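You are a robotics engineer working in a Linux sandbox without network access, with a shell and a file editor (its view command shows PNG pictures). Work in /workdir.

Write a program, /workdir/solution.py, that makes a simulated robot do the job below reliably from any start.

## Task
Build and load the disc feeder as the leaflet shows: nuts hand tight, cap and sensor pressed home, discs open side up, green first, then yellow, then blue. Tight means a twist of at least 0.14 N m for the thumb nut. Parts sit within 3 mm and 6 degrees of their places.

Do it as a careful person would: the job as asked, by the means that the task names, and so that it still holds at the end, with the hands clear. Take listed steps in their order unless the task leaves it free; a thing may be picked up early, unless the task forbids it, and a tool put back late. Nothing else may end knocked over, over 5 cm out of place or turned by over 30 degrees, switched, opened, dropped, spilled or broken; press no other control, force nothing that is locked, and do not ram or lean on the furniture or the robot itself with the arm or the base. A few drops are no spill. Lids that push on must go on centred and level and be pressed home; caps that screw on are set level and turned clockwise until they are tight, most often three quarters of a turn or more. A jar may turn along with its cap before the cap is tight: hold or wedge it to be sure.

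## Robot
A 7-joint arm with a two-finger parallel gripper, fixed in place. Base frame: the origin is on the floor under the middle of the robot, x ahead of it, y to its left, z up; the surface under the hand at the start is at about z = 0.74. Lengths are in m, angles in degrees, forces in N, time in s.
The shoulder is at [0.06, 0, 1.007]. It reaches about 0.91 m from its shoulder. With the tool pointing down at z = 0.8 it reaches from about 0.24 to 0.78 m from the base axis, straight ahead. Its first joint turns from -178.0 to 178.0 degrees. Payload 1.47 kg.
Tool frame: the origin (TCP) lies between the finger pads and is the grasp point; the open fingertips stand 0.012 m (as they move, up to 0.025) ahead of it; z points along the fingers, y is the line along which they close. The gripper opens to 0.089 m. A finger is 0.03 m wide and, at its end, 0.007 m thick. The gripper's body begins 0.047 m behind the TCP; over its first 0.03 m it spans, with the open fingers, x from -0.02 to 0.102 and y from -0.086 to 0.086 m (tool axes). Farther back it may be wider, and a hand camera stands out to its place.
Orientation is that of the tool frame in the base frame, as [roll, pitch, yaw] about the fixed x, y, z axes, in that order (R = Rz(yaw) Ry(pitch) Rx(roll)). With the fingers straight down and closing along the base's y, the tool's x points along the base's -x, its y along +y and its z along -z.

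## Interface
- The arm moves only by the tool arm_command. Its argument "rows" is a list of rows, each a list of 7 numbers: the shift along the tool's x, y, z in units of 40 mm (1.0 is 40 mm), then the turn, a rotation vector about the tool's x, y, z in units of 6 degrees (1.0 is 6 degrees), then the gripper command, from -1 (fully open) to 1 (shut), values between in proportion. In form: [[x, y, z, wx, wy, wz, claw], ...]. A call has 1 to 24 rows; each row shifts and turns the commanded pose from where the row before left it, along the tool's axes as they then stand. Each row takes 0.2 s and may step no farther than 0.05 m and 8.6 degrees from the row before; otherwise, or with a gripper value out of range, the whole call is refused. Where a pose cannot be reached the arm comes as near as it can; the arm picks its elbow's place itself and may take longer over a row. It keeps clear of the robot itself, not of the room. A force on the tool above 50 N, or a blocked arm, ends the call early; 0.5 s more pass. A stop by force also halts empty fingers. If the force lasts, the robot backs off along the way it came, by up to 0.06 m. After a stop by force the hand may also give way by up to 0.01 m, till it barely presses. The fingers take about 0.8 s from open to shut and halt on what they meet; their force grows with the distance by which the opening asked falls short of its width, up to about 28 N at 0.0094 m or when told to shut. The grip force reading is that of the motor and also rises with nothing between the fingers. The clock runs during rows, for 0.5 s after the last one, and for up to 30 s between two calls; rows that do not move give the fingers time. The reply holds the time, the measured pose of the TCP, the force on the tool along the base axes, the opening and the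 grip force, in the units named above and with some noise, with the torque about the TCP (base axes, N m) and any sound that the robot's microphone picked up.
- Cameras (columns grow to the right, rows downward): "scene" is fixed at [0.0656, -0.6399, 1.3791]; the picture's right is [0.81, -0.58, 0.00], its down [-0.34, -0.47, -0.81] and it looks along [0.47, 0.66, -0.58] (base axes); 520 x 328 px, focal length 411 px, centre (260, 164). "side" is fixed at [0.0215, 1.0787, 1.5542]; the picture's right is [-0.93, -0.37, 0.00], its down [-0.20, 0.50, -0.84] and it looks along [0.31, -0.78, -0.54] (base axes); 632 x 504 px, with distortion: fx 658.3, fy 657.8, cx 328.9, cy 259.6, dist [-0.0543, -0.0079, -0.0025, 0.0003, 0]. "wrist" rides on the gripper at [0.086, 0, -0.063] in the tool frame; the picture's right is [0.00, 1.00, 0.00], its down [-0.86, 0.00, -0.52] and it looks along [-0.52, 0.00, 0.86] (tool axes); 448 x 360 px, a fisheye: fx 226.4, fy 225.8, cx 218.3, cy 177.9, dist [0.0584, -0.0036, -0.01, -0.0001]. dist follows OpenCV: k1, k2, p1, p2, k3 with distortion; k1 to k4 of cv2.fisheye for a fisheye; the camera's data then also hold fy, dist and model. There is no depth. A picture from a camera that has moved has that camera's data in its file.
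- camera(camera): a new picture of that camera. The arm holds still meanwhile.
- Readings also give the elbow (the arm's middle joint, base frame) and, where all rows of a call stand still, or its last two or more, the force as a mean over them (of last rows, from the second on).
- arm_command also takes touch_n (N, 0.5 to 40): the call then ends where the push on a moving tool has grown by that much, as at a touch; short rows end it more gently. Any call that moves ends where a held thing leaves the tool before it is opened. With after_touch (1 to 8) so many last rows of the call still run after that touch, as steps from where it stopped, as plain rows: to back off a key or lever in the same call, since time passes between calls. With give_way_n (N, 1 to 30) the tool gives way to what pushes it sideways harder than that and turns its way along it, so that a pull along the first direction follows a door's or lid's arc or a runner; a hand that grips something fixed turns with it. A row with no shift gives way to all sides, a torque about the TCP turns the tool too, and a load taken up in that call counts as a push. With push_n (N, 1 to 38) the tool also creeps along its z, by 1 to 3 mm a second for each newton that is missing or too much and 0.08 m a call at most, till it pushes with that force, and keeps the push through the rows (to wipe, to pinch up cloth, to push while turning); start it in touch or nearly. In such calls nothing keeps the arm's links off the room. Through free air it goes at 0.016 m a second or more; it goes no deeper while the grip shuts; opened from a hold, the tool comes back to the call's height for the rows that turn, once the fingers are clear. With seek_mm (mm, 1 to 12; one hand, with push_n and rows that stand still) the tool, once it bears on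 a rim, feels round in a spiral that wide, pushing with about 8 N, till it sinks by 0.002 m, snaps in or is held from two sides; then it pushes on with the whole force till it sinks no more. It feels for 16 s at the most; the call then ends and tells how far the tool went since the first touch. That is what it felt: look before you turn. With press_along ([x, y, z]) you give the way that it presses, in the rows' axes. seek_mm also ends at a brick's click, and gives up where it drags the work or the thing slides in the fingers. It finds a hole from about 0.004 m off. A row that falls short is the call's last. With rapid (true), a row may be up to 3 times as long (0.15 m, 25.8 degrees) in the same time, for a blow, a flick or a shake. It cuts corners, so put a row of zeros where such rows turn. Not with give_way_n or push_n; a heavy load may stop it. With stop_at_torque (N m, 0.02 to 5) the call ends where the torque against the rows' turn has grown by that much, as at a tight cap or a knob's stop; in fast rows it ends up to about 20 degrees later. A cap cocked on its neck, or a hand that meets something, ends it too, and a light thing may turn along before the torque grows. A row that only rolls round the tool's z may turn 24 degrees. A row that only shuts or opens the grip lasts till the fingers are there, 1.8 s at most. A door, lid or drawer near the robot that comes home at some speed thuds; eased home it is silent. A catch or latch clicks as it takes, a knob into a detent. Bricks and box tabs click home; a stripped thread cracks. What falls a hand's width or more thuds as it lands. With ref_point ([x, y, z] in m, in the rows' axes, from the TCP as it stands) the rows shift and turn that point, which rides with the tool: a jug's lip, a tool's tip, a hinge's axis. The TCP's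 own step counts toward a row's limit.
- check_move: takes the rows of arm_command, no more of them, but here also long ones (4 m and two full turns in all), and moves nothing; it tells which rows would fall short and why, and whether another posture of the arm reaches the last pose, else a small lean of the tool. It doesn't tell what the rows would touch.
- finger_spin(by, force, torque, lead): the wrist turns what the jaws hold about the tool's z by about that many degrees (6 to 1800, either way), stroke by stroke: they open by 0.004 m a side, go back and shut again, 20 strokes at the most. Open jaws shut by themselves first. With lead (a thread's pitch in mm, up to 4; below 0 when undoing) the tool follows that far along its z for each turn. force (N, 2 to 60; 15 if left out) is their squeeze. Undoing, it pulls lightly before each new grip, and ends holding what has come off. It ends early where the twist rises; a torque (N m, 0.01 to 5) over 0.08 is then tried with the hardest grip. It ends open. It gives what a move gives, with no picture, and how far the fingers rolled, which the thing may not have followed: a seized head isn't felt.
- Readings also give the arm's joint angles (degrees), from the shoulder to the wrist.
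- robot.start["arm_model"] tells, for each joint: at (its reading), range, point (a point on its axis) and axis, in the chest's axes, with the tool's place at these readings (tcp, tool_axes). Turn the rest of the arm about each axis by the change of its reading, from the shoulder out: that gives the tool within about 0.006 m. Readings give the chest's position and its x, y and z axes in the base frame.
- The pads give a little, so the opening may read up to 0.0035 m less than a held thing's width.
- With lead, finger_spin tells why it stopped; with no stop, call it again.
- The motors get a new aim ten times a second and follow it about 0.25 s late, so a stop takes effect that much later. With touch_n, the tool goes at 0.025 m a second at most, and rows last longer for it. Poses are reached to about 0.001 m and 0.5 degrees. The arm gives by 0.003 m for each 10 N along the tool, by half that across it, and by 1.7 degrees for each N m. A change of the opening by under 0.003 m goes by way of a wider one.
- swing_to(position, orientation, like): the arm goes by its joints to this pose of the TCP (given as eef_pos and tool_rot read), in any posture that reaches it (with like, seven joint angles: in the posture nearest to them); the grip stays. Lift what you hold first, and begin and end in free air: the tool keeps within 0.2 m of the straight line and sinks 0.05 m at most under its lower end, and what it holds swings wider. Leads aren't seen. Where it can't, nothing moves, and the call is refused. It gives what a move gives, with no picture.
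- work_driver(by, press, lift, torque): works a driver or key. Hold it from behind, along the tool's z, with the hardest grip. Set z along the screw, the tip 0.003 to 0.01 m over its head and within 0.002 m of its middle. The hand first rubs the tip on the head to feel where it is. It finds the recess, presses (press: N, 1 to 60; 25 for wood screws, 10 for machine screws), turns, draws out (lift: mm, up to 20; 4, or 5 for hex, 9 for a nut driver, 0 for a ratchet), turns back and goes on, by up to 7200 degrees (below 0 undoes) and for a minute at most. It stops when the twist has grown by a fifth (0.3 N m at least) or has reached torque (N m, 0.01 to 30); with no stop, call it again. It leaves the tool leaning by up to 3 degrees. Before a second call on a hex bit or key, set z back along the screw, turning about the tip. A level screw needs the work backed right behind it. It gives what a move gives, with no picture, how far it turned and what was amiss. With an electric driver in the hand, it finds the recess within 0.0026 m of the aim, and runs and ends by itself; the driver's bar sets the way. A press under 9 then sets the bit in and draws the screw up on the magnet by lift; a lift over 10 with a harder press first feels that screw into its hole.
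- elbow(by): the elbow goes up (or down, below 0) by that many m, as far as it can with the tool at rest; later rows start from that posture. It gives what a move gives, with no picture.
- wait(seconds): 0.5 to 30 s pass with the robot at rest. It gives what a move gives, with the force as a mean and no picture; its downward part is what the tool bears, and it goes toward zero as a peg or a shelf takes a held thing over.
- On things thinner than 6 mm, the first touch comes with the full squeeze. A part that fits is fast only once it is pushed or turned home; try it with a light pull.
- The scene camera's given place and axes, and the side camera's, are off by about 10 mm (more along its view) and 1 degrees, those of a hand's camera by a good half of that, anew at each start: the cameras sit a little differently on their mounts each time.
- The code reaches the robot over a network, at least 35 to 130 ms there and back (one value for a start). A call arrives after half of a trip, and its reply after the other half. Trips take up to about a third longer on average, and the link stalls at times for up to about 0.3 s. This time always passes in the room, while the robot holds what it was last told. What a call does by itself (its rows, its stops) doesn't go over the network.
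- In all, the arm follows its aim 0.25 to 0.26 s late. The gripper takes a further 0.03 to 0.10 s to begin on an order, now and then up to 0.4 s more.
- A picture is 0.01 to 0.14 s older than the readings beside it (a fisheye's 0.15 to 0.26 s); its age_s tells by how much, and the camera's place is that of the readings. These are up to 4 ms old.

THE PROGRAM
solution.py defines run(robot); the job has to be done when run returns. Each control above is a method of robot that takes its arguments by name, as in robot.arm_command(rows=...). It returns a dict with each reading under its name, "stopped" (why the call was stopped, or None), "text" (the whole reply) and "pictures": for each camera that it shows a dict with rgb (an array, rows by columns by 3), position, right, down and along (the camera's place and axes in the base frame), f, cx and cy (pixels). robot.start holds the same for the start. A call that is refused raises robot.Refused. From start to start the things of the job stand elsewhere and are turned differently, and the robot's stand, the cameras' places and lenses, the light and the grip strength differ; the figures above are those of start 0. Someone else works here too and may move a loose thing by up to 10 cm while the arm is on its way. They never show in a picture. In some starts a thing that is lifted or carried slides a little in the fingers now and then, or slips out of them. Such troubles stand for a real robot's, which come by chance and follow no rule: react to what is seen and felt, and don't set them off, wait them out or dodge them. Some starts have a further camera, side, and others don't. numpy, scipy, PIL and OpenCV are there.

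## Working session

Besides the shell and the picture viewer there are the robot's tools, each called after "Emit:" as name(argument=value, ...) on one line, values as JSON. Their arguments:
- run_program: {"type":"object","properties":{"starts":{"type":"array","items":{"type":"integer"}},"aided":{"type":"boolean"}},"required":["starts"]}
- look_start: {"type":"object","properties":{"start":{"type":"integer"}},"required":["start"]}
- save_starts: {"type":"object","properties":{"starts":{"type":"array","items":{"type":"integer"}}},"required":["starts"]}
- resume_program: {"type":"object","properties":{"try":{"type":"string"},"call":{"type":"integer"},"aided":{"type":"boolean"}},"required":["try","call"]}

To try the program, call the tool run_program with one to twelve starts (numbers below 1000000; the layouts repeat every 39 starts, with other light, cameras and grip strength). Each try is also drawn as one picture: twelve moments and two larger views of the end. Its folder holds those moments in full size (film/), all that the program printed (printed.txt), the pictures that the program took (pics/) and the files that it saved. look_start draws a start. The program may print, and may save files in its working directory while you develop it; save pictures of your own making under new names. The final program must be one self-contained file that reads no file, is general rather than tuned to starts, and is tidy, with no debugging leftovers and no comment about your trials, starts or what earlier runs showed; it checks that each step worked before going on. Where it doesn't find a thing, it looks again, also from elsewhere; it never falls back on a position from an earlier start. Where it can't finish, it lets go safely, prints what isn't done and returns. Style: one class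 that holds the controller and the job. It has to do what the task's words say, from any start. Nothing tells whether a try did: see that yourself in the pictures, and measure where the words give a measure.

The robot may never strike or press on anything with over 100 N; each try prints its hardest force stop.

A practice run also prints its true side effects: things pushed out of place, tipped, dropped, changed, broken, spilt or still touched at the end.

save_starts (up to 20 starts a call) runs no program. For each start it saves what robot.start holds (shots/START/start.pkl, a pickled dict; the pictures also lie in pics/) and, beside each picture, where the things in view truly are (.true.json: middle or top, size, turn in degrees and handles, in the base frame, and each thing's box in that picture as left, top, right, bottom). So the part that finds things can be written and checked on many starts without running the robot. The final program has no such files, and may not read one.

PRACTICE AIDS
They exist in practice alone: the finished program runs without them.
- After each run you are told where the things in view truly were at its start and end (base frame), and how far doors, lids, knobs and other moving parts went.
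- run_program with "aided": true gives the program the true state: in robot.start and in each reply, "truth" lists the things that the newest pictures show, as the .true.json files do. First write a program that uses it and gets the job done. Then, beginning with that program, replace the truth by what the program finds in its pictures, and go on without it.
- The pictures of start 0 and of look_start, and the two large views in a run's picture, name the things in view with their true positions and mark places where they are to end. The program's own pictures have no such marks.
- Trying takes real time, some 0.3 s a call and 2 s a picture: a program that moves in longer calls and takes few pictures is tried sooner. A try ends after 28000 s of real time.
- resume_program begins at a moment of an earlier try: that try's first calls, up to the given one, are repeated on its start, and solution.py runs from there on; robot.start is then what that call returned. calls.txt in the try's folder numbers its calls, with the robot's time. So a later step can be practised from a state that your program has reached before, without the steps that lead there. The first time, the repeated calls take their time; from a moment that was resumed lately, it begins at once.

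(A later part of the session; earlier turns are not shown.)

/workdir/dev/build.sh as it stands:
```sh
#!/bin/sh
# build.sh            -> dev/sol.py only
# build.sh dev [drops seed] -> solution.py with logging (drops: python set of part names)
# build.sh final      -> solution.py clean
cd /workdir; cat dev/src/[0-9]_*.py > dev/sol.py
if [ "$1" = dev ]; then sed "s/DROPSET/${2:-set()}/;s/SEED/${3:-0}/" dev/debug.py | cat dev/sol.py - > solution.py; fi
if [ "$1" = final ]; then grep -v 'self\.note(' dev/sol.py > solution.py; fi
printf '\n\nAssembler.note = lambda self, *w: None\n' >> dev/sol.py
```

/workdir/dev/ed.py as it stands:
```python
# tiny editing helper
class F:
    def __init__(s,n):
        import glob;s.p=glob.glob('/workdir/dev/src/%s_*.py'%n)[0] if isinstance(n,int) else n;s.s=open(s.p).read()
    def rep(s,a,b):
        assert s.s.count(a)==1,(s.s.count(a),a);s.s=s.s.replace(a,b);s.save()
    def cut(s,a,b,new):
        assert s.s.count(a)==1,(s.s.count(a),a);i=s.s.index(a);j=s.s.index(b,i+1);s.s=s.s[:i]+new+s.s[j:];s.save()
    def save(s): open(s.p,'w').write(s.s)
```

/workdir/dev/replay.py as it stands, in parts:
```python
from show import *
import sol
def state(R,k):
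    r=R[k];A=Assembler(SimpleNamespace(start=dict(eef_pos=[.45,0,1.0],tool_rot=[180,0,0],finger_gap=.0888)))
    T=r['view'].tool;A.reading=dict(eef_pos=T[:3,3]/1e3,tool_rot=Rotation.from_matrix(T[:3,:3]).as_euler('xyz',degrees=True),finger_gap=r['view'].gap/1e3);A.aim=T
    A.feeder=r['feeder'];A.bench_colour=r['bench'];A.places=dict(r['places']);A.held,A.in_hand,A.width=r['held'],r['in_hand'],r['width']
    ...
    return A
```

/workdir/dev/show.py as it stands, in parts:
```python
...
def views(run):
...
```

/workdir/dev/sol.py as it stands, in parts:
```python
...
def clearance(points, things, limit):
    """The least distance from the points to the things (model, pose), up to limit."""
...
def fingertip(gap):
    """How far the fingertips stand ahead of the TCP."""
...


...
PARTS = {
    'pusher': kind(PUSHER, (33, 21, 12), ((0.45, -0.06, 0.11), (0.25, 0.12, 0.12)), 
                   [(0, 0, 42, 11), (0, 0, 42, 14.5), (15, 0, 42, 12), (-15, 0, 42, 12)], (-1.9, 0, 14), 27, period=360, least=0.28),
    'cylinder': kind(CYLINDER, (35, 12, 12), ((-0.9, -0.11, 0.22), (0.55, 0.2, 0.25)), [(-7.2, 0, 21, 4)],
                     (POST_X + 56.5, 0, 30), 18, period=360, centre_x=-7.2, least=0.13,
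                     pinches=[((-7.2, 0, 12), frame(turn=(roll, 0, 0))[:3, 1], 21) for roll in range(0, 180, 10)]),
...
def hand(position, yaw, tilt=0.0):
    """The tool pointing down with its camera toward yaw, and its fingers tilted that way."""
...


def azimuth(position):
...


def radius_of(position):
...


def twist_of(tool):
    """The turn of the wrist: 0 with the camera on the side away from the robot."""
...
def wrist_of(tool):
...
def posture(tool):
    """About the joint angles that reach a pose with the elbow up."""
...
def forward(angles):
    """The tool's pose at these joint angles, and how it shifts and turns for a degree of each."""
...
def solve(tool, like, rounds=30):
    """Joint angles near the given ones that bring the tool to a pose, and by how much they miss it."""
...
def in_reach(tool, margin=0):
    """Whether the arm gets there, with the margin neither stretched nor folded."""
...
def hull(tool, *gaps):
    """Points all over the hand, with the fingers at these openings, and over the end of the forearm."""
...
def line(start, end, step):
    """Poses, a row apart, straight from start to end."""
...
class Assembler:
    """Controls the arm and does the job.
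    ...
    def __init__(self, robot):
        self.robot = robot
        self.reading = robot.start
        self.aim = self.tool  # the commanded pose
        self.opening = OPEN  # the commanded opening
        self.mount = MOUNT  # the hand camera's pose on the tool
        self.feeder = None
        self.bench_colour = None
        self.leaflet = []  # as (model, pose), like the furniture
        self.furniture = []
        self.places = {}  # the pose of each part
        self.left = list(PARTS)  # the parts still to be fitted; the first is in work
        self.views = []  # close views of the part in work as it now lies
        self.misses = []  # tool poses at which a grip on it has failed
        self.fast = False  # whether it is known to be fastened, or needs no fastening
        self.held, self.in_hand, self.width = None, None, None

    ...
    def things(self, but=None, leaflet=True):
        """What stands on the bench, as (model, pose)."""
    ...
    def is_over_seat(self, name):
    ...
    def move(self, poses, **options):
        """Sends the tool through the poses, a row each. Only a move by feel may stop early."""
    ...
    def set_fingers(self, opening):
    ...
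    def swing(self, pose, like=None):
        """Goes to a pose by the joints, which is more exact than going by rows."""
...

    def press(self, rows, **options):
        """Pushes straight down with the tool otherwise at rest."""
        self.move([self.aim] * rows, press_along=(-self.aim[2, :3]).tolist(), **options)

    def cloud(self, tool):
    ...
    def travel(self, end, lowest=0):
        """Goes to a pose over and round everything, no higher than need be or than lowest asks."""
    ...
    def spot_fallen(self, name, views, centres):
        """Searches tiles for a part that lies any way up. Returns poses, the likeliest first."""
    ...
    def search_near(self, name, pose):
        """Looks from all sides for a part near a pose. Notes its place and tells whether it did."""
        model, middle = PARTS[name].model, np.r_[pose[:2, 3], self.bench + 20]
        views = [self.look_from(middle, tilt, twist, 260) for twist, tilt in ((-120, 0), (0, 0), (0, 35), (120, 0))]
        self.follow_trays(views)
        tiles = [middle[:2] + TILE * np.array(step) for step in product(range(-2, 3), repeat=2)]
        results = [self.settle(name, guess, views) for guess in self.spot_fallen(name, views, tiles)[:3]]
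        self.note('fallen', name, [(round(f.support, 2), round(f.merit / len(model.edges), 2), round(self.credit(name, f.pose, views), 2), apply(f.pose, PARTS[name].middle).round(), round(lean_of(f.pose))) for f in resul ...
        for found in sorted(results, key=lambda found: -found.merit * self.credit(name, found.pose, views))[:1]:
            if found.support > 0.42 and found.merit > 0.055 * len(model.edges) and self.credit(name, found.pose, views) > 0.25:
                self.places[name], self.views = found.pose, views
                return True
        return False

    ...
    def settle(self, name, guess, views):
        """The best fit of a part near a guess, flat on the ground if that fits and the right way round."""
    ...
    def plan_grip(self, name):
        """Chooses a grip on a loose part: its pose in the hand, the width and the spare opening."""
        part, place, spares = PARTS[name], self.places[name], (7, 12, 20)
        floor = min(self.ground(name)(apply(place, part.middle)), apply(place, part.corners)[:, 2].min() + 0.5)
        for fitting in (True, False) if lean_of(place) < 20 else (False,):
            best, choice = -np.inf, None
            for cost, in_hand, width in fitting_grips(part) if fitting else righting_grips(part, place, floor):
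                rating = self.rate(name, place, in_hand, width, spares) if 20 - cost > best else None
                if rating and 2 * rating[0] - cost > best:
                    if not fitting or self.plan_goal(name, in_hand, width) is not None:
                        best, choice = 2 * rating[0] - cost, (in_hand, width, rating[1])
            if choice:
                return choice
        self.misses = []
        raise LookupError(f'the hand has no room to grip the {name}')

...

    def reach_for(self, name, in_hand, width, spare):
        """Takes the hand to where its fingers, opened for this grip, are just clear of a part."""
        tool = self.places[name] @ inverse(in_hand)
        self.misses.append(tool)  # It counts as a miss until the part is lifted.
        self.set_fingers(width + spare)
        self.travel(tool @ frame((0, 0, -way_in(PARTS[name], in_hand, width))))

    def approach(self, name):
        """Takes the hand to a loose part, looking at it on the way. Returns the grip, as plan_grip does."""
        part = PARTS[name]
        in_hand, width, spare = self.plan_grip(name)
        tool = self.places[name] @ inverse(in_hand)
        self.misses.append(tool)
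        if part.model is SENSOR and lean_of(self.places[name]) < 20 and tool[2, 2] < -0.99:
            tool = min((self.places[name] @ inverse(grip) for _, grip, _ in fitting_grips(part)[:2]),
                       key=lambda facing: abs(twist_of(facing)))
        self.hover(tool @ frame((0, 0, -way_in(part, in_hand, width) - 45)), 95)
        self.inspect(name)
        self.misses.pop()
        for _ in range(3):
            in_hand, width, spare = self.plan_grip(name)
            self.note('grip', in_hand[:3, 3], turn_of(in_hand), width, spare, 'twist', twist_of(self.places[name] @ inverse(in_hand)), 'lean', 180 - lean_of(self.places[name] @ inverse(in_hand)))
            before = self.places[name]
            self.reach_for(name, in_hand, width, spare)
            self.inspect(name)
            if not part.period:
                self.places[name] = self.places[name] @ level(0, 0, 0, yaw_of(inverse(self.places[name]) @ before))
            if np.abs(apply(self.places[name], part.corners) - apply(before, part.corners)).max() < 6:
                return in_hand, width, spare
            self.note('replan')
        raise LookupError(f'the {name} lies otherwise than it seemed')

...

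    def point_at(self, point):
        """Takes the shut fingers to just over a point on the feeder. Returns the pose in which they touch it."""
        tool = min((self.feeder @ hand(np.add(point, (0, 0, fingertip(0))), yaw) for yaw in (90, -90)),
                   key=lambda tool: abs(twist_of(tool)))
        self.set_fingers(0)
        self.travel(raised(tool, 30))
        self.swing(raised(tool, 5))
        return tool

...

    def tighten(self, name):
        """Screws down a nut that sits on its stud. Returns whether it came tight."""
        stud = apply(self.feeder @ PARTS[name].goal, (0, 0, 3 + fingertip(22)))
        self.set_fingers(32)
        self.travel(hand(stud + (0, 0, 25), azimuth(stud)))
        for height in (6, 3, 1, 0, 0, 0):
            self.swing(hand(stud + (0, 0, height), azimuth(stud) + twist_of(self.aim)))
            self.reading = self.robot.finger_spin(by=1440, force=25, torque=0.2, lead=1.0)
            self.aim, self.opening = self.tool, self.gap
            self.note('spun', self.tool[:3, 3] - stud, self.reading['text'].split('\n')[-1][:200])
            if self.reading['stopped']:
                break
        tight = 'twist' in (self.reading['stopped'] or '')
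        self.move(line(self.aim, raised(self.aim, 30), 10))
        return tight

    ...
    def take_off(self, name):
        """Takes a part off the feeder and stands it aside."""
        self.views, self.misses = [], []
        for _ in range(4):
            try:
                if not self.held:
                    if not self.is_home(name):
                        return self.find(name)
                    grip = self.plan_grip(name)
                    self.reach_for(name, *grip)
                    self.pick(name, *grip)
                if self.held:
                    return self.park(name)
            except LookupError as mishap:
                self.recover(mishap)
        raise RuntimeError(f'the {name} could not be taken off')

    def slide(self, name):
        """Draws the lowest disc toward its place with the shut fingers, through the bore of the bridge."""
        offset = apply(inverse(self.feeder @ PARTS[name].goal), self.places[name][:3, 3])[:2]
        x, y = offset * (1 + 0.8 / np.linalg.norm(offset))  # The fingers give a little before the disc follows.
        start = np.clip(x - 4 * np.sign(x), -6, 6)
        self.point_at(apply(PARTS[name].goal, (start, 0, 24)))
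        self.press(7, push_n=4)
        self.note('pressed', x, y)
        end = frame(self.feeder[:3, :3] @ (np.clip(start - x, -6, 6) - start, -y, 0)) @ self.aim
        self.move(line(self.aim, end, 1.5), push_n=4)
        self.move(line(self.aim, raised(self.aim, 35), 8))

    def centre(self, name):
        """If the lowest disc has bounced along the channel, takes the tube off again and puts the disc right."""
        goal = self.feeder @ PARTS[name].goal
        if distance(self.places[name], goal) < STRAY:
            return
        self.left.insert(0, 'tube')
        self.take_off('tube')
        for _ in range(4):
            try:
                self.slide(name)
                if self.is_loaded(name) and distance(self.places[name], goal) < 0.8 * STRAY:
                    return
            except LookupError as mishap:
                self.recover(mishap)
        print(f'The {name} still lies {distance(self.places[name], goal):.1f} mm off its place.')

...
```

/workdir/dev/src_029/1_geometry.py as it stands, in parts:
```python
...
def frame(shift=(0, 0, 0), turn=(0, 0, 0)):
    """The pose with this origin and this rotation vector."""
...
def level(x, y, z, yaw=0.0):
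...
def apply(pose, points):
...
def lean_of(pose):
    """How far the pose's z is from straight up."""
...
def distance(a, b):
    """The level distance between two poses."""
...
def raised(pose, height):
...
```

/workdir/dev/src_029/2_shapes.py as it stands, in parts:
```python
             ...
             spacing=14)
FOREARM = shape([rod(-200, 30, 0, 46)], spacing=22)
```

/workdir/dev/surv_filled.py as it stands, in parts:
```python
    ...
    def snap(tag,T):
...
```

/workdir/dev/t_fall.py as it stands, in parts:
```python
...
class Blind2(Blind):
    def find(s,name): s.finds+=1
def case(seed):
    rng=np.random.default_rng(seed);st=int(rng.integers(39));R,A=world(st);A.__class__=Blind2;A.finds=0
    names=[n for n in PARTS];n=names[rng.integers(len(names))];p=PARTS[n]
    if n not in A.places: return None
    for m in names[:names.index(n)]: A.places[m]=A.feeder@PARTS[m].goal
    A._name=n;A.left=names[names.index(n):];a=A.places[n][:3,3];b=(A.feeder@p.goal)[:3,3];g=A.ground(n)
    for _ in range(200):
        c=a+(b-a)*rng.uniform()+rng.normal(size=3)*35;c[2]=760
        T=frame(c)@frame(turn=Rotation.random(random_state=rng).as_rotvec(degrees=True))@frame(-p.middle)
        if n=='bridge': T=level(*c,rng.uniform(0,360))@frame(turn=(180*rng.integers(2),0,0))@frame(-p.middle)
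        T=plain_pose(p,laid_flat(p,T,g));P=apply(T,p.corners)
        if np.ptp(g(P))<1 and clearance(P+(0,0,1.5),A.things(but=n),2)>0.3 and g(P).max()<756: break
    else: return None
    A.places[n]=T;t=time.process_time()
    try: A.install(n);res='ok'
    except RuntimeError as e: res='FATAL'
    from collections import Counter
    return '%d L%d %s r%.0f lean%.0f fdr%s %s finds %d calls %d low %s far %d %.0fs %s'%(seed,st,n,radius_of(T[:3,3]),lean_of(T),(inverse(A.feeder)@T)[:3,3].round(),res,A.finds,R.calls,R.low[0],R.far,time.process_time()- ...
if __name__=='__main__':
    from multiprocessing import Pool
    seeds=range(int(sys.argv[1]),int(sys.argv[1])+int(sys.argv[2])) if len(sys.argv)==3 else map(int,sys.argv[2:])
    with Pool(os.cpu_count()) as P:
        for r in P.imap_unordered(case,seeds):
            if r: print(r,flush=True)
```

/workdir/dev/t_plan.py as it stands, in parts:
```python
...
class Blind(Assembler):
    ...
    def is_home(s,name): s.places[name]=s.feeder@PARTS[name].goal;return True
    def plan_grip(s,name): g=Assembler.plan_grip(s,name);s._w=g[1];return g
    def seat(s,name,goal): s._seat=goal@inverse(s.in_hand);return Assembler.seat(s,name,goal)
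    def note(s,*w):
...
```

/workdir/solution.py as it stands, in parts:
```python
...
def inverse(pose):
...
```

```bash
cd /workdir; cat > /tmp/e.py <<'E'
from ed import F
f=F(6)
f.rep('''    def press(self, rows, **options):
        """Pushes straight down with the tool otherwise at rest."""
        self.move([self.aim] * rows, press_along=(-self.aim[2, :3]).tolist(), **options)
''','''    def press(self, rows, shift=(0, 0, 0), **options):
        """Pushes straight down for so many rows, in which the tool may also shift."""
        poses = [frame(np.multiply(shift, row / rows)) @ self.aim for row in range(1, rows + 1)]
        self.move(poses, press_along=(-self.aim[2, :3]).tolist(), **options)
''')
f.rep('''        results = [self.settle(name, guess, views) for guess in self.spot_fallen(name, views, tiles)[:3]]
''','''        guesses = self.spot_fallen(name, views, tiles)[:3] + [seat] * (distance(pose, seat) < 40)
        results = [self.settle(name, guess, views) for guess in guesses]
''')
f.rep('''        model, middle = PARTS[name].model, np.r_[pose[:2, 3], self.bench + 20]
''','''        model, seat, middle = PARTS[name].model, self.feeder @ PARTS[name].goal, np.r_[pose[:2, 3], self.bench + 20]
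''')
f.rep('''        """Chooses a grip on a loose part: its pose in the hand, the width and the spare opening."""''',
'''        """The best grip on a loose part, as its pose in the hand, the width and the spare opening, or None."""''')
f.rep('''        self.misses = []
        raise LookupError(f'the hand has no room to grip the {name}')
''','''        return None

    def plan_drag(self, name):
        """The tool's pose with its shut fingers on top of a part, and a shift that draws it into the open."""
        points, others, ways = apply(self.places[name], PARTS[name].corners), self.things(but=name), []
        top = sorted(points[points[:, 2] > points[:, 2].max() - 0.6], key=radius_of)
        for heading in azimuth(top[0]) + np.arange(0, 360, 20):
            shift = apply(level(0, 0, 0, heading), (25, 0, 0))
            if all(clearance(points + share * shift + (0, 0, 2), others, 1) > -0.5 for share in (0.3, 0.6, 1)):
                room = clearance(points + shift + (0, 0, 6), others, 40)
                ways.append((max(radius_of(top[0] + shift), 750) - room, heading, shift))
        ways.sort(key=lambda way: way[0])
        for (_, heading, shift), tilt, turn, spot in product(ways[:6], (0, 20, -20, 40, 60, 68), (0, 180, 90, -90),
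                                                             top[::len(top) // 4 + 1]):
            tool = hand(spot, heading + turn, tilt) @ frame((15 * np.sign(tilt), 0, -fingertip(0)))
            poses = tool, frame(shift) @ tool, raised(tool, 35)
            if all(map(in_reach, poses)) and solve(tool, posture(tool))[1] < 0.5:
                cloud = np.vstack([hull(pose, 0) for pose in poses])
                if min(clearance(cloud, others, 3), cloud[:, 2].min() - self.bench - 4) > 2:
                    return tool, shift
        raise LookupError(f'the hand cannot get at the {name}')
''')
f.rep('''    def reach_for(self''','''    def point_at(self, tool):
        """Takes the shut fingers to just over where they would be at this pose."""
        self.set_fingers(0)
        self.travel(raised(tool, 30))
        self.swing(raised(tool, 5))

    def drag(self, tool, shift):
        """Bears lightly with the shut fingers on what they touch at this pose, and draws it along."""
        self.point_at(tool)
        self.press(7, push_n=4)
        self.press(int(np.linalg.norm(shift) / 1.5) + 1, shift, push_n=4)
        self.move(line(self.aim, raised(self.aim, 35), 8))

    def choose_grip(self, name):
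        """Plans a grip. If there is none, even after a close look, draws the part into the open instead."""
        grip = self.plan_grip(name)
        if grip:
            return grip
        self.misses = []
        if self.views and not self.is_over_seat(name):
            self.drag(*self.plan_drag(name))
        raise LookupError(f'the hand had no room to grip the {name}')

    def reach_for(self''')
f.rep("        in_hand, width, spare = self.plan_grip(name)\n        tool =","        in_hand, width, spare = self.choose_grip(name)\n        tool =")
f.rep("            in_hand, width, spare = self.plan_grip(name)\n","            in_hand, width, spare = self.choose_grip(name)\n")
f.rep("                    grip = self.plan_grip(name)\n                    self.reach","                    grip = self.choose_grip(name)\n                    self.reach")
f.cut('''    def point_at(self, point):''','''    def tighten''','''    def touching(self, name, point):
        """The tool's pose with its shut fingers upright on a point of a part that is in its place."""
        tips = self.feeder @ PARTS[name].goal @ frame(np.add(point, (0, 0, fingertip(0))))
        return min((tips @ hand((0, 0, 0), yaw) for yaw in (90, -90)), key=lambda tool: abs(twist_of(tool)))

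    def press_home(self, name):
        """Presses on the top of a part that snaps on. Returns whether it was heard to snap."""
        tool = self.touching(name, (0, 0, PARTS[name].model.high[2]))
        self.point_at(tool)
        self.move(line(self.aim, raised(tool, -15), 1), touch_n=28)
        snapped = 'snap' in self.reading['text']
        self.note('snapped', (self.tool - tool)[:3, 3], snapped)
        self.move(line(self.aim, raised(tool, 12), 6), touch_n=15)
        return snapped

''')
f.cut('''        self.point_at(apply(PARTS[name].goal, (start, 0, 24)))''','''    def centre''','''        self.note('pressed', x, y)
        self.drag(self.touching(name, (start, 0, 24)), self.feeder[:3, :3] @ (np.clip(start - x, -6, 6) - start, -y, 0))

''')
g=F('/workdir/dev/t_plan.py')
g.rep("g=Assembler.plan_grip(s,name);s._w=g[1];return g","g=Assembler.plan_grip(s,name);s._w=g and g[1];return g\n    def drag(s,tool,shift): s.point_at(tool);s.story.append('drag(lean%.0f)'%(180-lean_of(tool)));s.places[s._name]=frame(shift)@s.places[s._name];s.move(line(s.aim,raised(s.aim,35),8))")
g=F('/workdir/dev/t_fall.py')
g.rep("s.finds+=1","s.finds+=1;s.views=[0]")
E
cd dev; PYTHONPATH=$PYTHONPATH:. python3 /tmp/e.py; cd ..; dev/build.sh; grep -n "def distance" -A3 dev/src/1_geometry.py; OMP_NUM_THREADS=1 timeout 560 python3 dev/t_fall.py x 1 19 99 193 226 237 239 | cut -c1-260
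```

```text
72:def distance(a, b):
73-    """The level distance between two poses."""
74-    return np.hypot(*(a[:2, 3] - b[:2, 3]))
75-
1 L18 first nut r442 lean90 fdr[ 45. -83.  11.] ok finds 2 calls 89 low 4.7 far 0 24s {'the hand had no room to gr': 2, 'drag(lean0)': 1, 'tilt52': 1, 'park(0,142)': 1}
19 L22 cap r339 lean90 fdr[-124. -144.   13.] FATAL finds 15 calls 16 low 99 far 0 43s {'the hand had no room to gr': 1, 'the hand cannot get at the': 15}
99 L37 first nut r488 lean90 fdr[ 40. -75.  11.] ok finds 2 calls 71 low 7.6 far 0 35s {'the hand had no room to gr': 2, 'drag(lean0)': 1, 'tilt20': 1, 'park(60,10)': 1}
193 L24 first nut r378 lean0 fdr[102. -45.  14.] ok finds 2 calls 35 low 7.4 far 0 39s {'the hand had no room to gr': 2, 'drag(lean0)': 1}
237 L30 first nut r351 lean90 fdr[ 38. -85.  11.] ok finds 2 calls 87 low 10.0 far 0 34s {'the hand had no room to gr': 2, 'drag(lean0)': 1, 'tilt18': 1, 'park(55,155)': 1}
226 L34 tube r652 lean90 fdr[113.  98.  25.] ok finds 2 calls 72 low 10.0 far 0 62s {'the hand had no room to gr': 2, 'drag(lean0)': 1, 'tilt32': 1, 'park(57,179)': 1}
239 L32 pusher r742 lean90 fdr[-174.  258.   21.] FATAL finds 15 calls 16 low 99 far 0 88s {'the hand had no room to gr': 1, 'the hand cannot get at the': 15}
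Trying again: the hand had no room to grip the cap.
Trying again: the hand cannot get at the cap.
Trying again: the hand cannot get at the cap.
Trying again: the hand cannot get at the cap.
Trying again: the hand cannot get at the cap.
Trying again: the hand cannot get at the cap.
Trying again: the hand cannot get at the cap.
Trying again: the hand cannot get at the cap.
Trying again: the hand cannot get at the cap.
Trying again: the hand cannot get at the cap.
Trying again: the hand cannot get at the cap.
Trying again: the hand cannot get at the cap.
Trying again: the hand cannot get at the cap.
Trying again: the hand cannot get at the cap.
Trying again: the hand cannot get at the cap.
Trying again: the hand cannot get at the cap.
Trying again: the hand had no room to grip the first nut.
Trying again: the hand had no room to grip the first nut.
Trying again: the hand had no room to grip the first nut.
Trying again: the hand had no room to grip the first nut.
Trying again: the hand had no room to grip the pusher.
Trying again: the hand cannot get at the pusher.
Trying again: the hand cannot get at the pusher.
Trying again: the hand cannot get at the pusher.
Trying again: the hand cannot get at the pusher.
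Trying again: the hand cannot get at the pusher.
Trying again: the hand cannot get at the pusher.
Trying again: the hand cannot get at the pusher.
Trying again: the hand cannot get at the pusher.
Trying again: the hand cannot get at the pusher.
Trying again: the hand cannot get at the pusher.
Trying again: the hand cannot get at the pusher.
Trying again: the hand cannot get at the pusher.
Trying again: the hand cannot get at the pusher.
Trying again: the hand cannot get at the pusher.
Trying again: the hand cannot get at the pusher.
Trying again: the hand had no room to grip the first nut.
Trying again: the hand had no room to grip the first nut.
Trying again: the hand had no room to grip the first nut.
Trying again: the hand had no room to grip the first nut.
Trying again: the hand had no room to grip the tube.
Trying again: the hand had no room to grip the tube.
```

```bash
cd /workdir; cat > dev/resume.py <<'E'
# resume.py RUN VIEW [code] : writes solution.py that carries on from the state at that view; prints the call to resume at
from replay import *
import re,subprocess
run,k=sys.argv[1],int(sys.argv[2]);code=sys.argv[3] if len(sys.argv)>3 else ''
R=views(run);A=state(R,k);v=R[k]['view']
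n=0
for l in open(glob.glob('/workdir/runs/%s/log.txt'%run)[0]):
    if re.match(r'\d+ ',l): n=int(l.split()[0])
    if l.startswith('  view %d '%k): break
nm=lambda m:[a for a,b in vars(sol).items() if b is m and a.isupper()][0]
ar=lambda x:'np.array(%r)'%np.asarray(x).tolist()
th=lambda L:'['+','.join('(%s,%s)'%(nm(m),ar(p)) for m,p in L)+']'
subprocess.run(['/workdir/dev/build.sh','dev']+sys.argv[4:])
open('/workdir/solution.py','a').write('''
def _explore(self):
    self.feeder=%s;self.mount=%s;self.bench_colour=%s;self.leaflet=%s;self.furniture=%s
    self.places={%s};self.left=%r;self.opening=self.gap
%s
Assembler.explore=_explore
'''%(ar(A.feeder),ar(inverse(v.tool)@v.pose),ar(A.bench_colour),th(A.leaflet),th(A.furniture),','.join('%r:%s'%(a,ar(b)) for a,b in A.places.items()),A.left,'\n'.join('    '+l for l in code.split('\n'))))
print('resume at call',n,'left',A.left,'held',A.held)
E
grep -n "== install green" -A60 runs/027_start57/log.txt | grep "view\|#" | cut -c1-200 | head -20; OMP_NUM_THREADS=1 python3 dev/resume.py 027_start57 $(grep "== install green" -A60 runs/027_start57/log.txt | grep "  view" | head -1 | awk '{print $2}')
```

```text
421-  view 63 inspect<approach<install
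422-  # settle green disc 0.91 340.84 rival 0.89 79.01 lean 0.01 180.00 [0.3  0.26 0.14]
423-  # newest 0.91
424-  # grip [-18.33   0.    22.62] [ 69.67 120.67  28.14] 40.00 20 twist 3.63 lean 44.00
427-  view 64 inspect<approach<install
428-  # settle green disc 0.43 32.38 rival 0.42 18.75 lean 0.01 180.00 [-0.    0.   -0.01]
429-  # newest 0.02
430-  # MISHAP green disc the green disc is not where it was
442-  view 65 look_at<search_near<find
444-  view 66 look_at<search_near<find
449-  view 67 look_at<search_near<find
454-  view 68 look_at<search_near<find
455-  # tray 1 0.78 0.86 46.55 0.40
456-  # tray 2 0.39 0.63 88.03 1.55
457-  # tray 3 0.45 0.54 10.56 1.44
458-  # settle green disc 0.86 93.02 rival 0.85 32.59 lean 0.01 179.99 [ 0.3  -0.09 -0.2 ]
459-  # settle green disc 0.86 93.13 rival 0.85 32.46 lean 0.01 179.99 [ 0.29 -0.1  -0.2 ]
460-  # settle green disc 0.86 93.13 rival 0.85 32.46 lean 0.01 179.99 [ 0.29 -0.1  -0.2 ]
461-  # fallen green disc [((0.86), (0.27), (0.61), ([342., 864., 751.]), 0), ((0.86), (0.27), (0.59), ([342., 864., 751.]), 0), ((0.86), (0.27), (0.59), ([342., 864., 751.]), 0)]
462-  # MISHAP green disc the hand has no room to grip the green disc
resume at call 355 left ['green disc', 'yellow disc', 'blue disc'] held None
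```

```bash
cd /workdir; OMP_NUM_THREADS=1 python3 dev/resume.py 027_start57 68 "self.places['green disc']=level(342,864,740)"
```

```text
resume at call 388 left ['green disc', 'yellow disc', 'blue disc'] held None
```

Emit:
resume_program(try="027_start57", call=388)

```text
start 57: the program ran to its end; ended at 845 s after 20 calls; force stops 0; side effects: none; picture: runs/031_start57/film.png
truly, at the start (base frame, m): pusher block middle [0.187, 0.378, 0.759], turned 122.0 degrees; air cylinder middle [0.103, 0.632, 0.761], turned 132.0 degrees; magazine bridge middle [0.535, 0.28, 0.752], turned -42.0 degrees; magazine tube middle [0.533, 0.445, 0.78], turned -144.0 degrees; test disc middle [0.328, 0.797, 0.752], turned -87.0 degrees; test disc middle [0.053, 0.586, 0.756], turned -81.0 degrees; test disc middle [0.403, 0.587, 0.752], turned 28.0 degrees; light sensor middle [0.507, 0.142, 0.761], turned 60.0 degrees; thumb nut middle [0.317, 0.345, 0.746], turned -110.0 degrees; thumb nut middle [0.317, 0.227, 0.746], turned -34.0 degrees; pivot cap middle [0.22, 0.716, 0.751], turned -48.0 degrees; kitting tray middle [0.536, 0.217, 0.746], turned -45.0 degrees; kitting tray middle [0.124, 0.641, 0.746], turned -48.0 degrees; leaflet middle [0.605, 0.597, 0.873], turned -44.0 degrees
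truly, at the end (base frame, m): pusher block middle [0.358, 0.453, 0.773], turned -45.0 degrees; air cylinder middle [0.305, 0.507, 0.787], turned -45.0 degrees; magazine bridge middle [0.399, 0.411, 0.789], turned -45.0 degrees; magazine tube middle [0.4, 0.411, 0.827], turned -115.0 degrees; test disc middle [0.342, 0.863, 0.752], turned -86.0 degrees; test disc middle [0.053, 0.586, 0.756], turned -81.0 degrees; test disc middle [0.403, 0.587, 0.752], turned 28.0 degrees; light sensor middle [0.48, 0.395, 0.771], turned -45.0 degrees; thumb nut middle [0.434, 0.445, 0.803], turned -139.0 degrees; thumb nut middle [0.365, 0.376, 0.803], turned -51.0 degrees; pivot cap middle [0.264, 0.546, 0.794], turned -151.0 degrees; kitting tray middle [0.124, 0.641, 0.746], turned -48.0 degrees; linen tray middle [-0.062, 0.794, 0.755], turned -45.0 degrees; leaflet middle [0.605, 0.597, 0.873], turned -44.0 degrees
Trying again: the hand had no room to grip the green disc.
~~~~^^^^^^^^^^^^
  File "solution.py", line 1669, in install
    self.find(name)
    ~~~~~~~~~^^^^^^
  File "solution.py", line 1252, in find
    if name in self.places and self.search_near(name, self.places.pop(name)):
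                               ~~~~~~~~~~~~~~~~^^^^^^^^^^^^^^^^^^^^^^^^^^^^^
  File "solution.py", line 1241, in search_near
    guesses = self.spot_fallen(name, views, tiles)[:3] + [seat] * (distance(pose, seat) < 40)
                                                         ~~~~~~~^~~~~~~~~~~~~~~~~~~~~~~~~~~~~
TypeError: can't multiply sequence by non-int of type 'numpy.bool'
```

```bash
cd /workdir; cat > /tmp/e.py <<'E'
from ed import F
f=F(6)
f.rep("[:3] + [seat] * (distance(pose, seat) < 40)","[:3] + ([seat] if distance(pose, seat) < 40 else [])")
E
cd dev; PYTHONPATH=$PYTHONPATH:. python3 /tmp/e.py; cd ..
OMP_NUM_THREADS=1 python3 dev/resume.py 027_start57 68 "self.places['green disc']=level(342,864,740)"
```

```text
resume at call 388 left ['green disc', 'yellow disc', 'blue disc'] held None
```

Emit:
resume_program(try="027_start57", call=388)

```text
start 57: the program ran to its end; ended at 1489 s after 375 calls; force stops 0; side effects: none; picture: runs/032_start57/film.png
truly, at the start (base frame, m): pusher block middle [0.187, 0.378, 0.759], turned 122.0 degrees; air cylinder middle [0.103, 0.632, 0.761], turned 132.0 degrees; magazine bridge middle [0.535, 0.28, 0.752], turned -42.0 degrees; magazine tube middle [0.533, 0.445, 0.78], turned -144.0 degrees; test disc middle [0.328, 0.797, 0.752], turned -87.0 degrees; test disc middle [0.053, 0.586, 0.756], turned -81.0 degrees; test disc middle [0.403, 0.587, 0.752], turned 28.0 degrees; light sensor middle [0.507, 0.142, 0.761], turned 60.0 degrees; thumb nut middle [0.317, 0.345, 0.746], turned -110.0 degrees; thumb nut middle [0.317, 0.227, 0.746], turned -34.0 degrees; pivot cap middle [0.22, 0.716, 0.751], turned -48.0 degrees; kitting tray middle [0.536, 0.217, 0.746], turned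 -45.0 degrees; kitting tray middle [0.124, 0.641, 0.746], turned -48.0 degrees; leaflet middle [0.605, 0.597, 0.873], turned -44.0 degrees
truly, at the end (base frame, m): pusher block middle [0.358, 0.453, 0.773], turned -45.0 degrees; air cylinder middle [0.305, 0.507, 0.787], turned -45.0 degrees; magazine bridge middle [0.399, 0.411, 0.789], turned -45.0 degrees; magazine tube middle [0.4, 0.411, 0.827], turned -115.0 degrees; test disc middle [0.35, 0.874, 0.752], turned -107.0 degrees; test disc middle [0.053, 0.586, 0.756], turned -81.0 degrees; test disc middle [0.403, 0.587, 0.752], turned 28.0 degrees; light sensor middle [0.48, 0.395, 0.771], turned -45.0 degrees; thumb nut middle [0.434, 0.445, 0.803], turned -139.0 degrees; thumb nut middle [0.365, 0.376, 0.803], turned -51.0 degrees; pivot cap middle [0.264, 0.546, 0.794], turned -151.0 degrees; kitting tray middle [0.124, 0.641, 0.746], turned -48.0 degrees; leaflet middle [0.605, 0.597, 0.873], turned -44.0 degrees; linen tray middle [-0.062, 0.794, 0.755], turned -45.0 degrees
Trying again: the hand had no room to grip the green disc.
Trying again: the hand had no room to grip the green disc.
Trying again: the hand had no room to grip the green disc.
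Trying again: the hand had no room to grip the green disc.
Trying again: the hand cannot get at the green disc.
Trying again: the hand cannot get at the green disc.
Trying again: the hand cannot get at the green disc.
Trying again: the hand cannot get at the green disc.
Trying again: the hand cannot get at the green disc.
Trying again: the hand cannot get at the green disc.
Trying again: the hand cannot get at the green disc.
Trying again: the hand cannot get at the green disc.
Trying again: the hand cannot get at the green disc.
Trying again: the hand cannot get at the green disc.
Trying again: the hand cannot get at the green disc.
Trying again: the hand cannot get at the green disc.
Stopped: the green disc could not be fitted. Not fitted: green disc, yellow disc, blue disc.
```

```bash
cd /workdir; grep -n "drag\|fallen" runs/032_start57/log.txt | cut -c1-220 | head -32
```

```text
24:  # fallen green disc [((0.82), (0.24), (0.6), ([342., 864., 751.]), 0), ((0.82), (0.24), (0.6), ([342., 864., 751.]), 0), ((0.81), (0.23), (0.59), ([342., 864., 751.]), 0)]
25:21 set_fingers<point_at<drag 2  [243.  666.4 918.2] F [0.  1.1 0.6] gap 0.1 J [  73   52    3   47   -3   81 -116]   
26:22 travel<point_at<drag   [253.7 687.3 905.6] F [ 0.4 -0.1 -0.7] gap 0.1 J [  74   49    1   57   -1   66 -102]   dev 2
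27:23 travel<point_at<drag   [266.6 713.5 890.5] F [-0.7 -0.1  0.4] gap 0.1 J [ 73  48   1  65  -1  51 -84]   dev 1
28:24 travel<point_at<drag   [279.7 739.5 875. ] F [-1.   0.4  0. ] gap 0.1 J [ 73  50   0  69   1  36 -66]   dev 2
29:25 travel<point_at<drag   [291.1 760.8 861.9] F [-0.5 -0.3  0.1] gap 0.1 J [ 72  52   2  70  -3  24 -49]   dev 2
30:26 travel<point_at<drag   [302.6 781.9 849.3] F [0.  0.1 0. ] gap 0.1 J [ 73  57   0  68   2  13 -37]   dev 3
31:27 travel<point_at<drag   [314.4 802.4 836.7] F [0.4 0.8 0.3] gap 0.1 J [ 72  64   0  64   0   3 -21]   dev 0
32:28 travel<point_at<drag   [323.8 819.9 826.4] F [-0.3 -0.2  0.1] gap 0.1 J [ 73  72  -1  55   5  -2 -13]   dev 6
33:29 travel<point_at<drag   [331.4 832.  818.9] F [0.1 0.4 0.4] gap 0.1 J [72 80  0 45  1 -4 -1]   dev 1
34:30 point_at<drag<choose_grip   [331.2 831.7 793.3] F [ 0.1 -0.1 -0.1] gap 0.1 J [72 85  0 39  1 -4 -1]   dev 6
35:31 press<drag<choose_grip 7 {'push_n': 4} [331.7 832.9 788.8] F [-0.3  0.2  4.2] gap 0.1 J [72 88  0 35  1 -3 -1]   
36:32 press<drag<choose_grip 17 {'push_n': 4} [326.2 816.5 785.4] F [ 0.  -0.1 -0.1] gap 0.1 J [ 72  80   0  51   0 -14  -1] STOP stopped in row 17: the arm was blocked (forearm on something outside); the commanded pose 
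37:33 drag<choose_grip<approach 5  [326.1 815.9 819.5] F [0.3 0.2 0.5] gap 0.1 J [ 72  74   0  57   0 -13  -1]   
71:  # fallen green disc [((0.81), (0.35), (0.59), ([341., 862., 751.]), 0), ((0.81), (0.36), (0.58), ([341., 862., 751.]), 0), ((0.81), (0.36), (0.58), ([341., 862., 751.]), 0)]
72:65 set_fingers<point_at<drag 2  [242.7 665.8 918.2] F [1.4 0.6 0.1] gap 0.0 J [  74   52    2   48   -1   80 -117]   
73:66 travel<point_at<drag   [253.1 687.5 905.1] F [ 0.2  0.1 -0.7] gap 0.0 J [  74   49    0   57    0   66 -102]   dev 2
74:67 travel<point_at<drag   [263.7 707.9 891.8] F [ 0.6 -0.7  0. ] gap 0.0 J [ 73  48   2  64  -1  53 -86]   dev 0
75:68 travel<point_at<drag   [276.6 734.1 877.5] F [-0.3  0.4 -0.7] gap 0.0 J [ 72  49   2  69  -1  38 -69]   dev 0
76:69 travel<point_at<drag   [288.6 754.5 864.3] F [ 0.6  0.4 -0.4] gap 0.0 J [ 74  51  -1  71   2  25 -55]   dev 3
77:70 travel<point_at<drag   [299.8 776.1 851.5] F [ 0.4 -0.6 -0.3] gap 0.0 J [ 72  56   1  70  -2  14 -38]   dev 2
78:71 travel<point_at<drag   [311.8 797.5 838.8] F [-0.4  0.9 -0.5] gap 0.0 J [ 73  62  -1  65   4   5 -27]   dev 4
79:72 travel<point_at<drag   [323.3 817.8 826. ] F [ 1.2  0.  -0.4] gap 0.0 J [ 73  71   0  56   5  -3 -13]   dev 5
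80:73 travel<point_at<drag   [330.3 830.5 819.4] F [ 0.4 -1.1  0.6] gap 0.0 J [72 79  0 47  2 -5 -1]   dev 2
81:74 point_at<drag<choose_grip   [330.9 830.1 793.2] F [ 0.  -0.4 -0.7] gap 0.0 J [72 84  0 41  1 -5 -1]   dev 6
82:75 press<drag<choose_grip 7 {'push_n': 4} [330.7 831.8 789. ] F [1.2 0.2 4. ] gap 0.0 J [72 86  0 38  1 -5 -1]   
83:76 press<drag<choose_grip 17 {'push_n': 4} [325.8 815.5 787.7] F [ 0.1 -0.2 -0.2] gap 0.0 J [ 72  80   0  52   1 -14  -2] STOP stopped in row 17: the arm was blocked (forearm on something outside); the commanded pose 
84:77 drag<choose_grip<approach 5  [326.7 815.3 821.1] F [-0.3  0.  -0.5] gap 0.0 J [ 72  74   1  58   1 -14  -2]   
118:  # fallen green disc [((0.78), (0.35), (0.56), ([340., 862., 751.]), 0), ((0.79), (0.36), (0.54), ([340., 862., 751.]), 0), ((0.79), (0.36), (0.55), ([340., 862., 751.]), 0)]
119:109 set_fingers<point_at<drag 2  [242.2 664.1 918.3] F [-0.1 -0.1  0.5] gap 0.0 J [  74   51    2   49   -2   80 -117]   
120:110 travel<point_at<drag   [252.4 685.8 905.5] F [ 1.  -1.1  0.5] gap 0.0 J [  74   48    0   58    0   66 -102]   dev 2
121:111 travel<point_at<drag   [266.  710.7 890. ] F [ 1.  -0.5 -0.1] gap 0.0 J [ 73  47   1  66   0  50 -84]   dev 1
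```

```bash
cd /workdir; sed -n 126,134p runs/032_start57/log.txt | cut -c1-240; grep -n "# fallen" runs/032_start57/log.txt | sed -n 4,5p | cut -c1-120; cat > /tmp/t.py <<'E'
import sys; sys.path.insert(0,'/workdir/dev')
from replay import *
np.set_printoptions(precision=1,suppress=True,linewidth=250)
R=views('032_start57');A=state(R,4);A.places['green disc']=level(342,864,740)
tool,shift=A.plan_drag('green disc');print(tool[:3,3],180-lean_of(tool),shift,apply(tool,(-15,0,fingertip(0))))
for q in ([72,88,0,35,1,-3,-1],[72,80,0,51,0,-14,-1]):
    T=forward(np.array(q,float))[0];print('tool',T[:3,3],'wrist',wrist_of(T))
    W=wrist_of(T);H=hull(T,0);print('  lowest hull',H[H[:,2].argmin()])
    for m,p in A.things(but='green disc'):
        S=apply(p,m.skin);d=np.linalg.norm(S-W,axis=1).min()
        if d<120: print('   ',[a for a,b in vars(sol).items() if b is m and a.isupper()][0],'to wrist centre %.0f'%d,'hull clearance %.0f'%clearance(H,[(m,p)],99))
E
OMP_NUM_THREADS=1 python3 /tmp/t.py
```

```text
116 travel<point_at<drag   [322.9 817.2 826.3] F [ 0.7 -0.3 -0.7] gap 0.0 J [ 72  71   0  57   3  -3 -12]   dev 4
117 travel<point_at<drag   [330.8 830.  818.4] F [ 0.2 -0.4  0.3] gap 0.0 J [72 79  0 47 -1 -5  0]   dev 1
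118 point_at<drag<choose_grip   [330.  830.2 793.3] F [ 0.2 -0.2  0.2] gap 0.0 J [72 84  0 41 -1 -5  0]   dev 5
119 press<drag<choose_grip 7 {'push_n': 4} [330.5 830.7 789. ] F [0.3 0.3 4.3] gap 0.0 J [72 86  0 39 -1 -5  0]   
120 press<drag<choose_grip 17 {'push_n': 4} [324.8 814.9 787.2] F [-0.3 -0.1  0.5] gap 0.0 J [ 72  80   0  53  -1 -15   1] STOP stopped in row 17: the arm was blocked (forearm on something outside); the commanded pose is now the measured on
121 drag<choose_grip<approach 5  [324.4 812.5 821.1] F [ 0.5 -0.2 -0.5] gap 0.0 J [ 72  73   0  60  -1 -15   1]   
  # MISHAP the hand had no room to grip the green disc
123 recover<install<work 2 {'touch_n': 15} [323.8 813.9 833.9] F [0.  0.3 1.3] gap 0.0 J [ 72  71   0  60  -1 -14   1]   
124 travel<hover<look_from   [324.5 812.8 877.8] F [ 0.   0.  -0.5] gap 0.0 J [ 72  65   0  65  -1 -12   0]   dev 0
165:  # fallen green disc [((0.82), (0.36), (0.59), ([350., 875., 751.]), 0), ((0.83), (0.37), (0.56), ([350., 875., 751
188:  # fallen green disc [((0.83), (0.36), (0.57), ([350., 875., 751.]), 0), ((0.82), (0.35), (0.57), ([350., 875., 751
[331.3 832.3 789.2] 59.999999999999986 [ -7.7 -23.8   0. ] [335.5 845.3 764. ]
tool [332.2 832.7 785.5] wrist [254.  593.2 843.2]
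  lowest hull [329.8 847.8 760.3]
    FEEDER to wrist centre 66 hull clearance 21
    TRAY to wrist centre 97 hull clearance 43
    CYLINDER to wrist centre 70 hull clearance 21
    CAP to wrist centre 60 hull clearance 15
tool [326.2 819.4 795.5] wrist [248.3 577.1 840. ]
  lowest hull [324.5 835.7 771. ]
    FEEDER to wrist centre 56 hull clearance 12
    TRAY to wrist centre 96 hull clearance 42
    CYLINDER to wrist centre 60 hull clearance 14
    CAP to wrist centre 49 hull clearance 7
```

```bash
cd /workdir; cat > /tmp/e.py <<'E'
from ed import F
f=F(6)
f.cut("    def plan_drag(self, name):","    def plan_goal",'''    def plan_drag(self, name):
        """The tool's pose with its shut fingers on top of a part, and a shift that draws it into the open."""
        points, others = apply(self.places[name], PARTS[name].corners), self.things(but=name)
        top = points[points[:, 2] > points[:, 2].max() - 0.6]
        spots = sorted(top, key=lambda spot: np.linalg.norm(spot - top.mean(0)))[::len(top) // 4 + 1]
        shifts = [apply(level(0, 0, 0, heading), (25, 0, 0)) for heading in range(0, 360, 20)]
        shifts = [shift for shift in shifts
                  if all(clearance(points + share * shift + (0, 0, 2), others, 1) > -0.5 for share in (0.3, 0.6, 1))]
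        shifts.sort(key=lambda shift: -clearance(points + shift + (0, 0, 6), others, 60))
        for shift, turn, spot in product(shifts[:6], (0, 180, 90, -90), spots):
            tool = hand(spot + (0, 0, fingertip(0)), np.degrees(np.arctan2(shift[1], shift[0])) + turn)
            poses = tool, frame(shift) @ tool, raised(tool, 35)
            if all(in_reach(pose, 5) and clearance(hull(pose, 0), others, 3) > 2 for pose in poses):
                return tool, shift
        raise LookupError(f'the hand cannot get at the {name}')

''')
E
cd dev; PYTHONPATH=$PYTHONPATH:. python3 /tmp/e.py; cd ..
OMP_NUM_THREADS=1 python3 dev/resume.py 029_start45 57 "self.places['first nut']=level(418,201,740)
self.left=['first nut','second nut']
plan=self.plan_grip;count={}
def refuse(name):
    count[name]=count.get(name,0)+1
    return None if count[name]<(5 if name=='first nut' else 3) else plan(name)
self.plan_grip=refuse"
```

```text
resume at call 320 left ['first nut', 'second nut', 'tube', 'green disc', 'yellow disc', 'blue disc'] held None
```

Emit:
resume_program(try="029_start45", call=320)

```text
start 45: the program ran to its end; ended at 1170 s after 243 calls; force stops 0; side effects: none; picture: runs/033_start45/film.png
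truly, at the start (base frame, m): pusher block middle [0.284, 0.216, 0.759], turned -20.0 degrees; air cylinder middle [0.231, 0.488, 0.761], turned 61.0 degrees; magazine bridge middle [0.621, 0.074, 0.752], turned -39.0 degrees; magazine tube middle [0.654, 0.262, 0.78], turned 74.0 degrees; test disc middle [0.598, 0.313, 0.752], turned 136.0 degrees; test disc middle [0.373, 0.624, 0.752], turned -2.0 degrees; test disc middle [0.169, 0.302, 0.752], turned 155.0 degrees; light sensor middle [0.71, 0.201, 0.757], turned 127.0 degrees; thumb nut middle [0.402, 0.155, 0.746], turned -71.0 degrees; thumb nut middle [0.353, 0.119, 0.746], turned 16.0 degrees; pivot cap middle [0.293, 0.46, 0.751], turned 117.0 degrees; kitting tray middle [0.246, 0.458, 0.746], turned -45.0 degrees; linen tray middle [0.045, 0.617, 0.755], turned -45.0 degrees
truly, at the end (base frame, m): pusher block middle [0.465, 0.276, 0.773], turned -45.0 degrees; air cylinder middle [0.411, 0.33, 0.787], turned -45.0 degrees; magazine bridge middle [0.506, 0.234, 0.789], turned -45.0 degrees; magazine tube middle [0.654, 0.262, 0.78], turned 74.0 degrees; test disc middle [0.598, 0.313, 0.752], turned 136.0 degrees; test disc middle [0.373, 0.624, 0.752], turned -2.0 degrees; test disc middle [0.169, 0.302, 0.752], turned 155.0 degrees; light sensor middle [0.586, 0.218, 0.771], turned -45.0 degrees; thumb nut middle [0.54, 0.269, 0.803], turned -85.0 degrees; thumb nut middle [0.471, 0.199, 0.803], turned -124.0 degrees; pivot cap middle [0.371, 0.369, 0.794], turned -168.0 degrees; leaflet middle [0.682, 0.491, 0.873], turned -52.0 degrees; kitting tray middle [0.624, 0.011, 0.746], turned -42.0 degrees; kitting tray middle [0.246, 0.458, 0.746], turned -45.0 degrees
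Trying again: the hand had no room to grip the first nut.
Trying again: the hand had no room to grip the first nut.
Trying again: the hand had no room to grip the first nut.
Trying again: the hand had no room to grip the first nut.
Trying again: the hand had no room to grip the second nut.
Trying again: the hand had no room to grip the second nut.
The feeder is built and loaded.
```

```bash
cd /workdir; grep "press<drag\|fallen\|# grip \|# park\|STOP" runs/033_start45/log.txt | sed 's/, ((.*//; s/ J \[[^]]*\]//' | cut -c1-170 | head -40
```

```text
  # fallen first nut [((0.54), (0.09), (0.69), ([419., 201., 751.]), 90)
25 press<drag<choose_grip 7 {'push_n': 4} [420.  205.1 785.6] F [-1.2 -0.5  3.4] gap 0.2   
26 press<drag<choose_grip 17 {'push_n': 4} [395.  204.9 788.5] F [-0.6  0.1  3.9] gap 0.2   
  # fallen first nut [((0.77), (0.21), (0.66), ([401., 194., 746.]), 0)
57 press<drag<choose_grip 7 {'push_n': 4} [400.9 190.9 776.4] F [-1.5 -1.   3.1] gap 0.0   
58 press<drag<choose_grip 17 {'push_n': 4} [379.  199.6 776.3] F [ 1.4 -1.   4. ] gap 0.0   
  # fallen first nut [((0.78), (0.22), (0.66), ([379., 203., 746.]), 0)
89 press<drag<choose_grip 7 {'push_n': 4} [381.6 204.3 776.1] F [-0.8 -1.4  2.3] gap 0.3   
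90 press<drag<choose_grip 17 {'push_n': 4} [358.  204.4 776.4] F [ 1.6 -0.1  2.7] gap 0.3   
  # fallen first nut [((0.8), (0.23), (0.66), ([356., 203., 746.]), 0)
  # grip [ 0.   -0.   27.66] [-23.49 178.46   0.  ] 22 20 twist 4.56 lean 0.00
149 tighten<install<work  {'by': 1440, 'force': 25, 'torque': 0.2, 'lead': 1.0} [470.8 199.4 826.8] F [0.8 0.1 0. ] gap 32.7 STOP the twist at the wrist rose to the torqu
  # fallen second nut [((0.77), (0.2), (0.66), ([402., 155., 746.]), 0)
177 press<drag<choose_grip 7 {'push_n': 4} [404.6 157.2 776.2] F [-1.1 -0.9  4.3] gap 0.0   
178 press<drag<choose_grip 17 {'push_n': 4} [382.  165.7 776.3] F [ 1.3 -0.3  3.1] gap 0.0   
  # fallen second nut [((0.81), (0.23), (0.66), ([378., 163., 746.]), 0)
  # grip [-0.   -0.   27.66] [-166.3    68.88    0.  ] 22 20 twist -0.16 lean 0.00
238 tighten<install<work  {'by': 1440, 'force': 25, 'torque': 0.2, 'lead': 1.0} [540.5 269.1 826.1] F [ 0.3 -1.5 -0.3] gap 32.8 STOP the twist at the wrist rose to the to
```

```bash
cd /workdir; sed -i 's/FOREARM = shape(\[rod(-200, 30, 0, 46)\], spacing=22)/FOREARM = shape([rod(-200, 30, 0, 48)], spacing=15)/' dev/src/2_shapes.py; grep -n "^FOREARM" dev/src/2_shapes.py; dev/build.sh dev; OMP_NUM_THREADS=1 timeout 500 python3 dev/t_plan.py 10 12 34 37 2>&1 | cut -c1-250
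```

```text
229:FOREARM = shape([rod(-200, 30, 0, 48)], spacing=15)
10 calls 276 176 low (9.4, 'bridge:cargo') far 0 j3,5 [21. 27.] ['bridge:tilt44', 'green :tilt10', 'green :park(10,0)'] 57s
12 calls 271 179 low (10.0, 'pusher:hover') far 0 j3,5 [56.  7.] ['sensor:tilt36', 'second:tilt20'] 46s
34 calls 284 184 low (4.6, 'bridge:reach_for') far 0 j3,5 [39. 32.] ['cylind:tilt44', 'sensor:tilt28', 'yellow:tilt10', 'yellow:park(10,0)'] 82s
37 calls 301 193 low (10.0, 'pusher:hover') far 0 j3,5 [5. 1.] ['sensor:tilt10', 'sensor:park(10,0)', 'second:tilt36', 'tube:tilt10', 'tube:park(10,0)'] 80s
```

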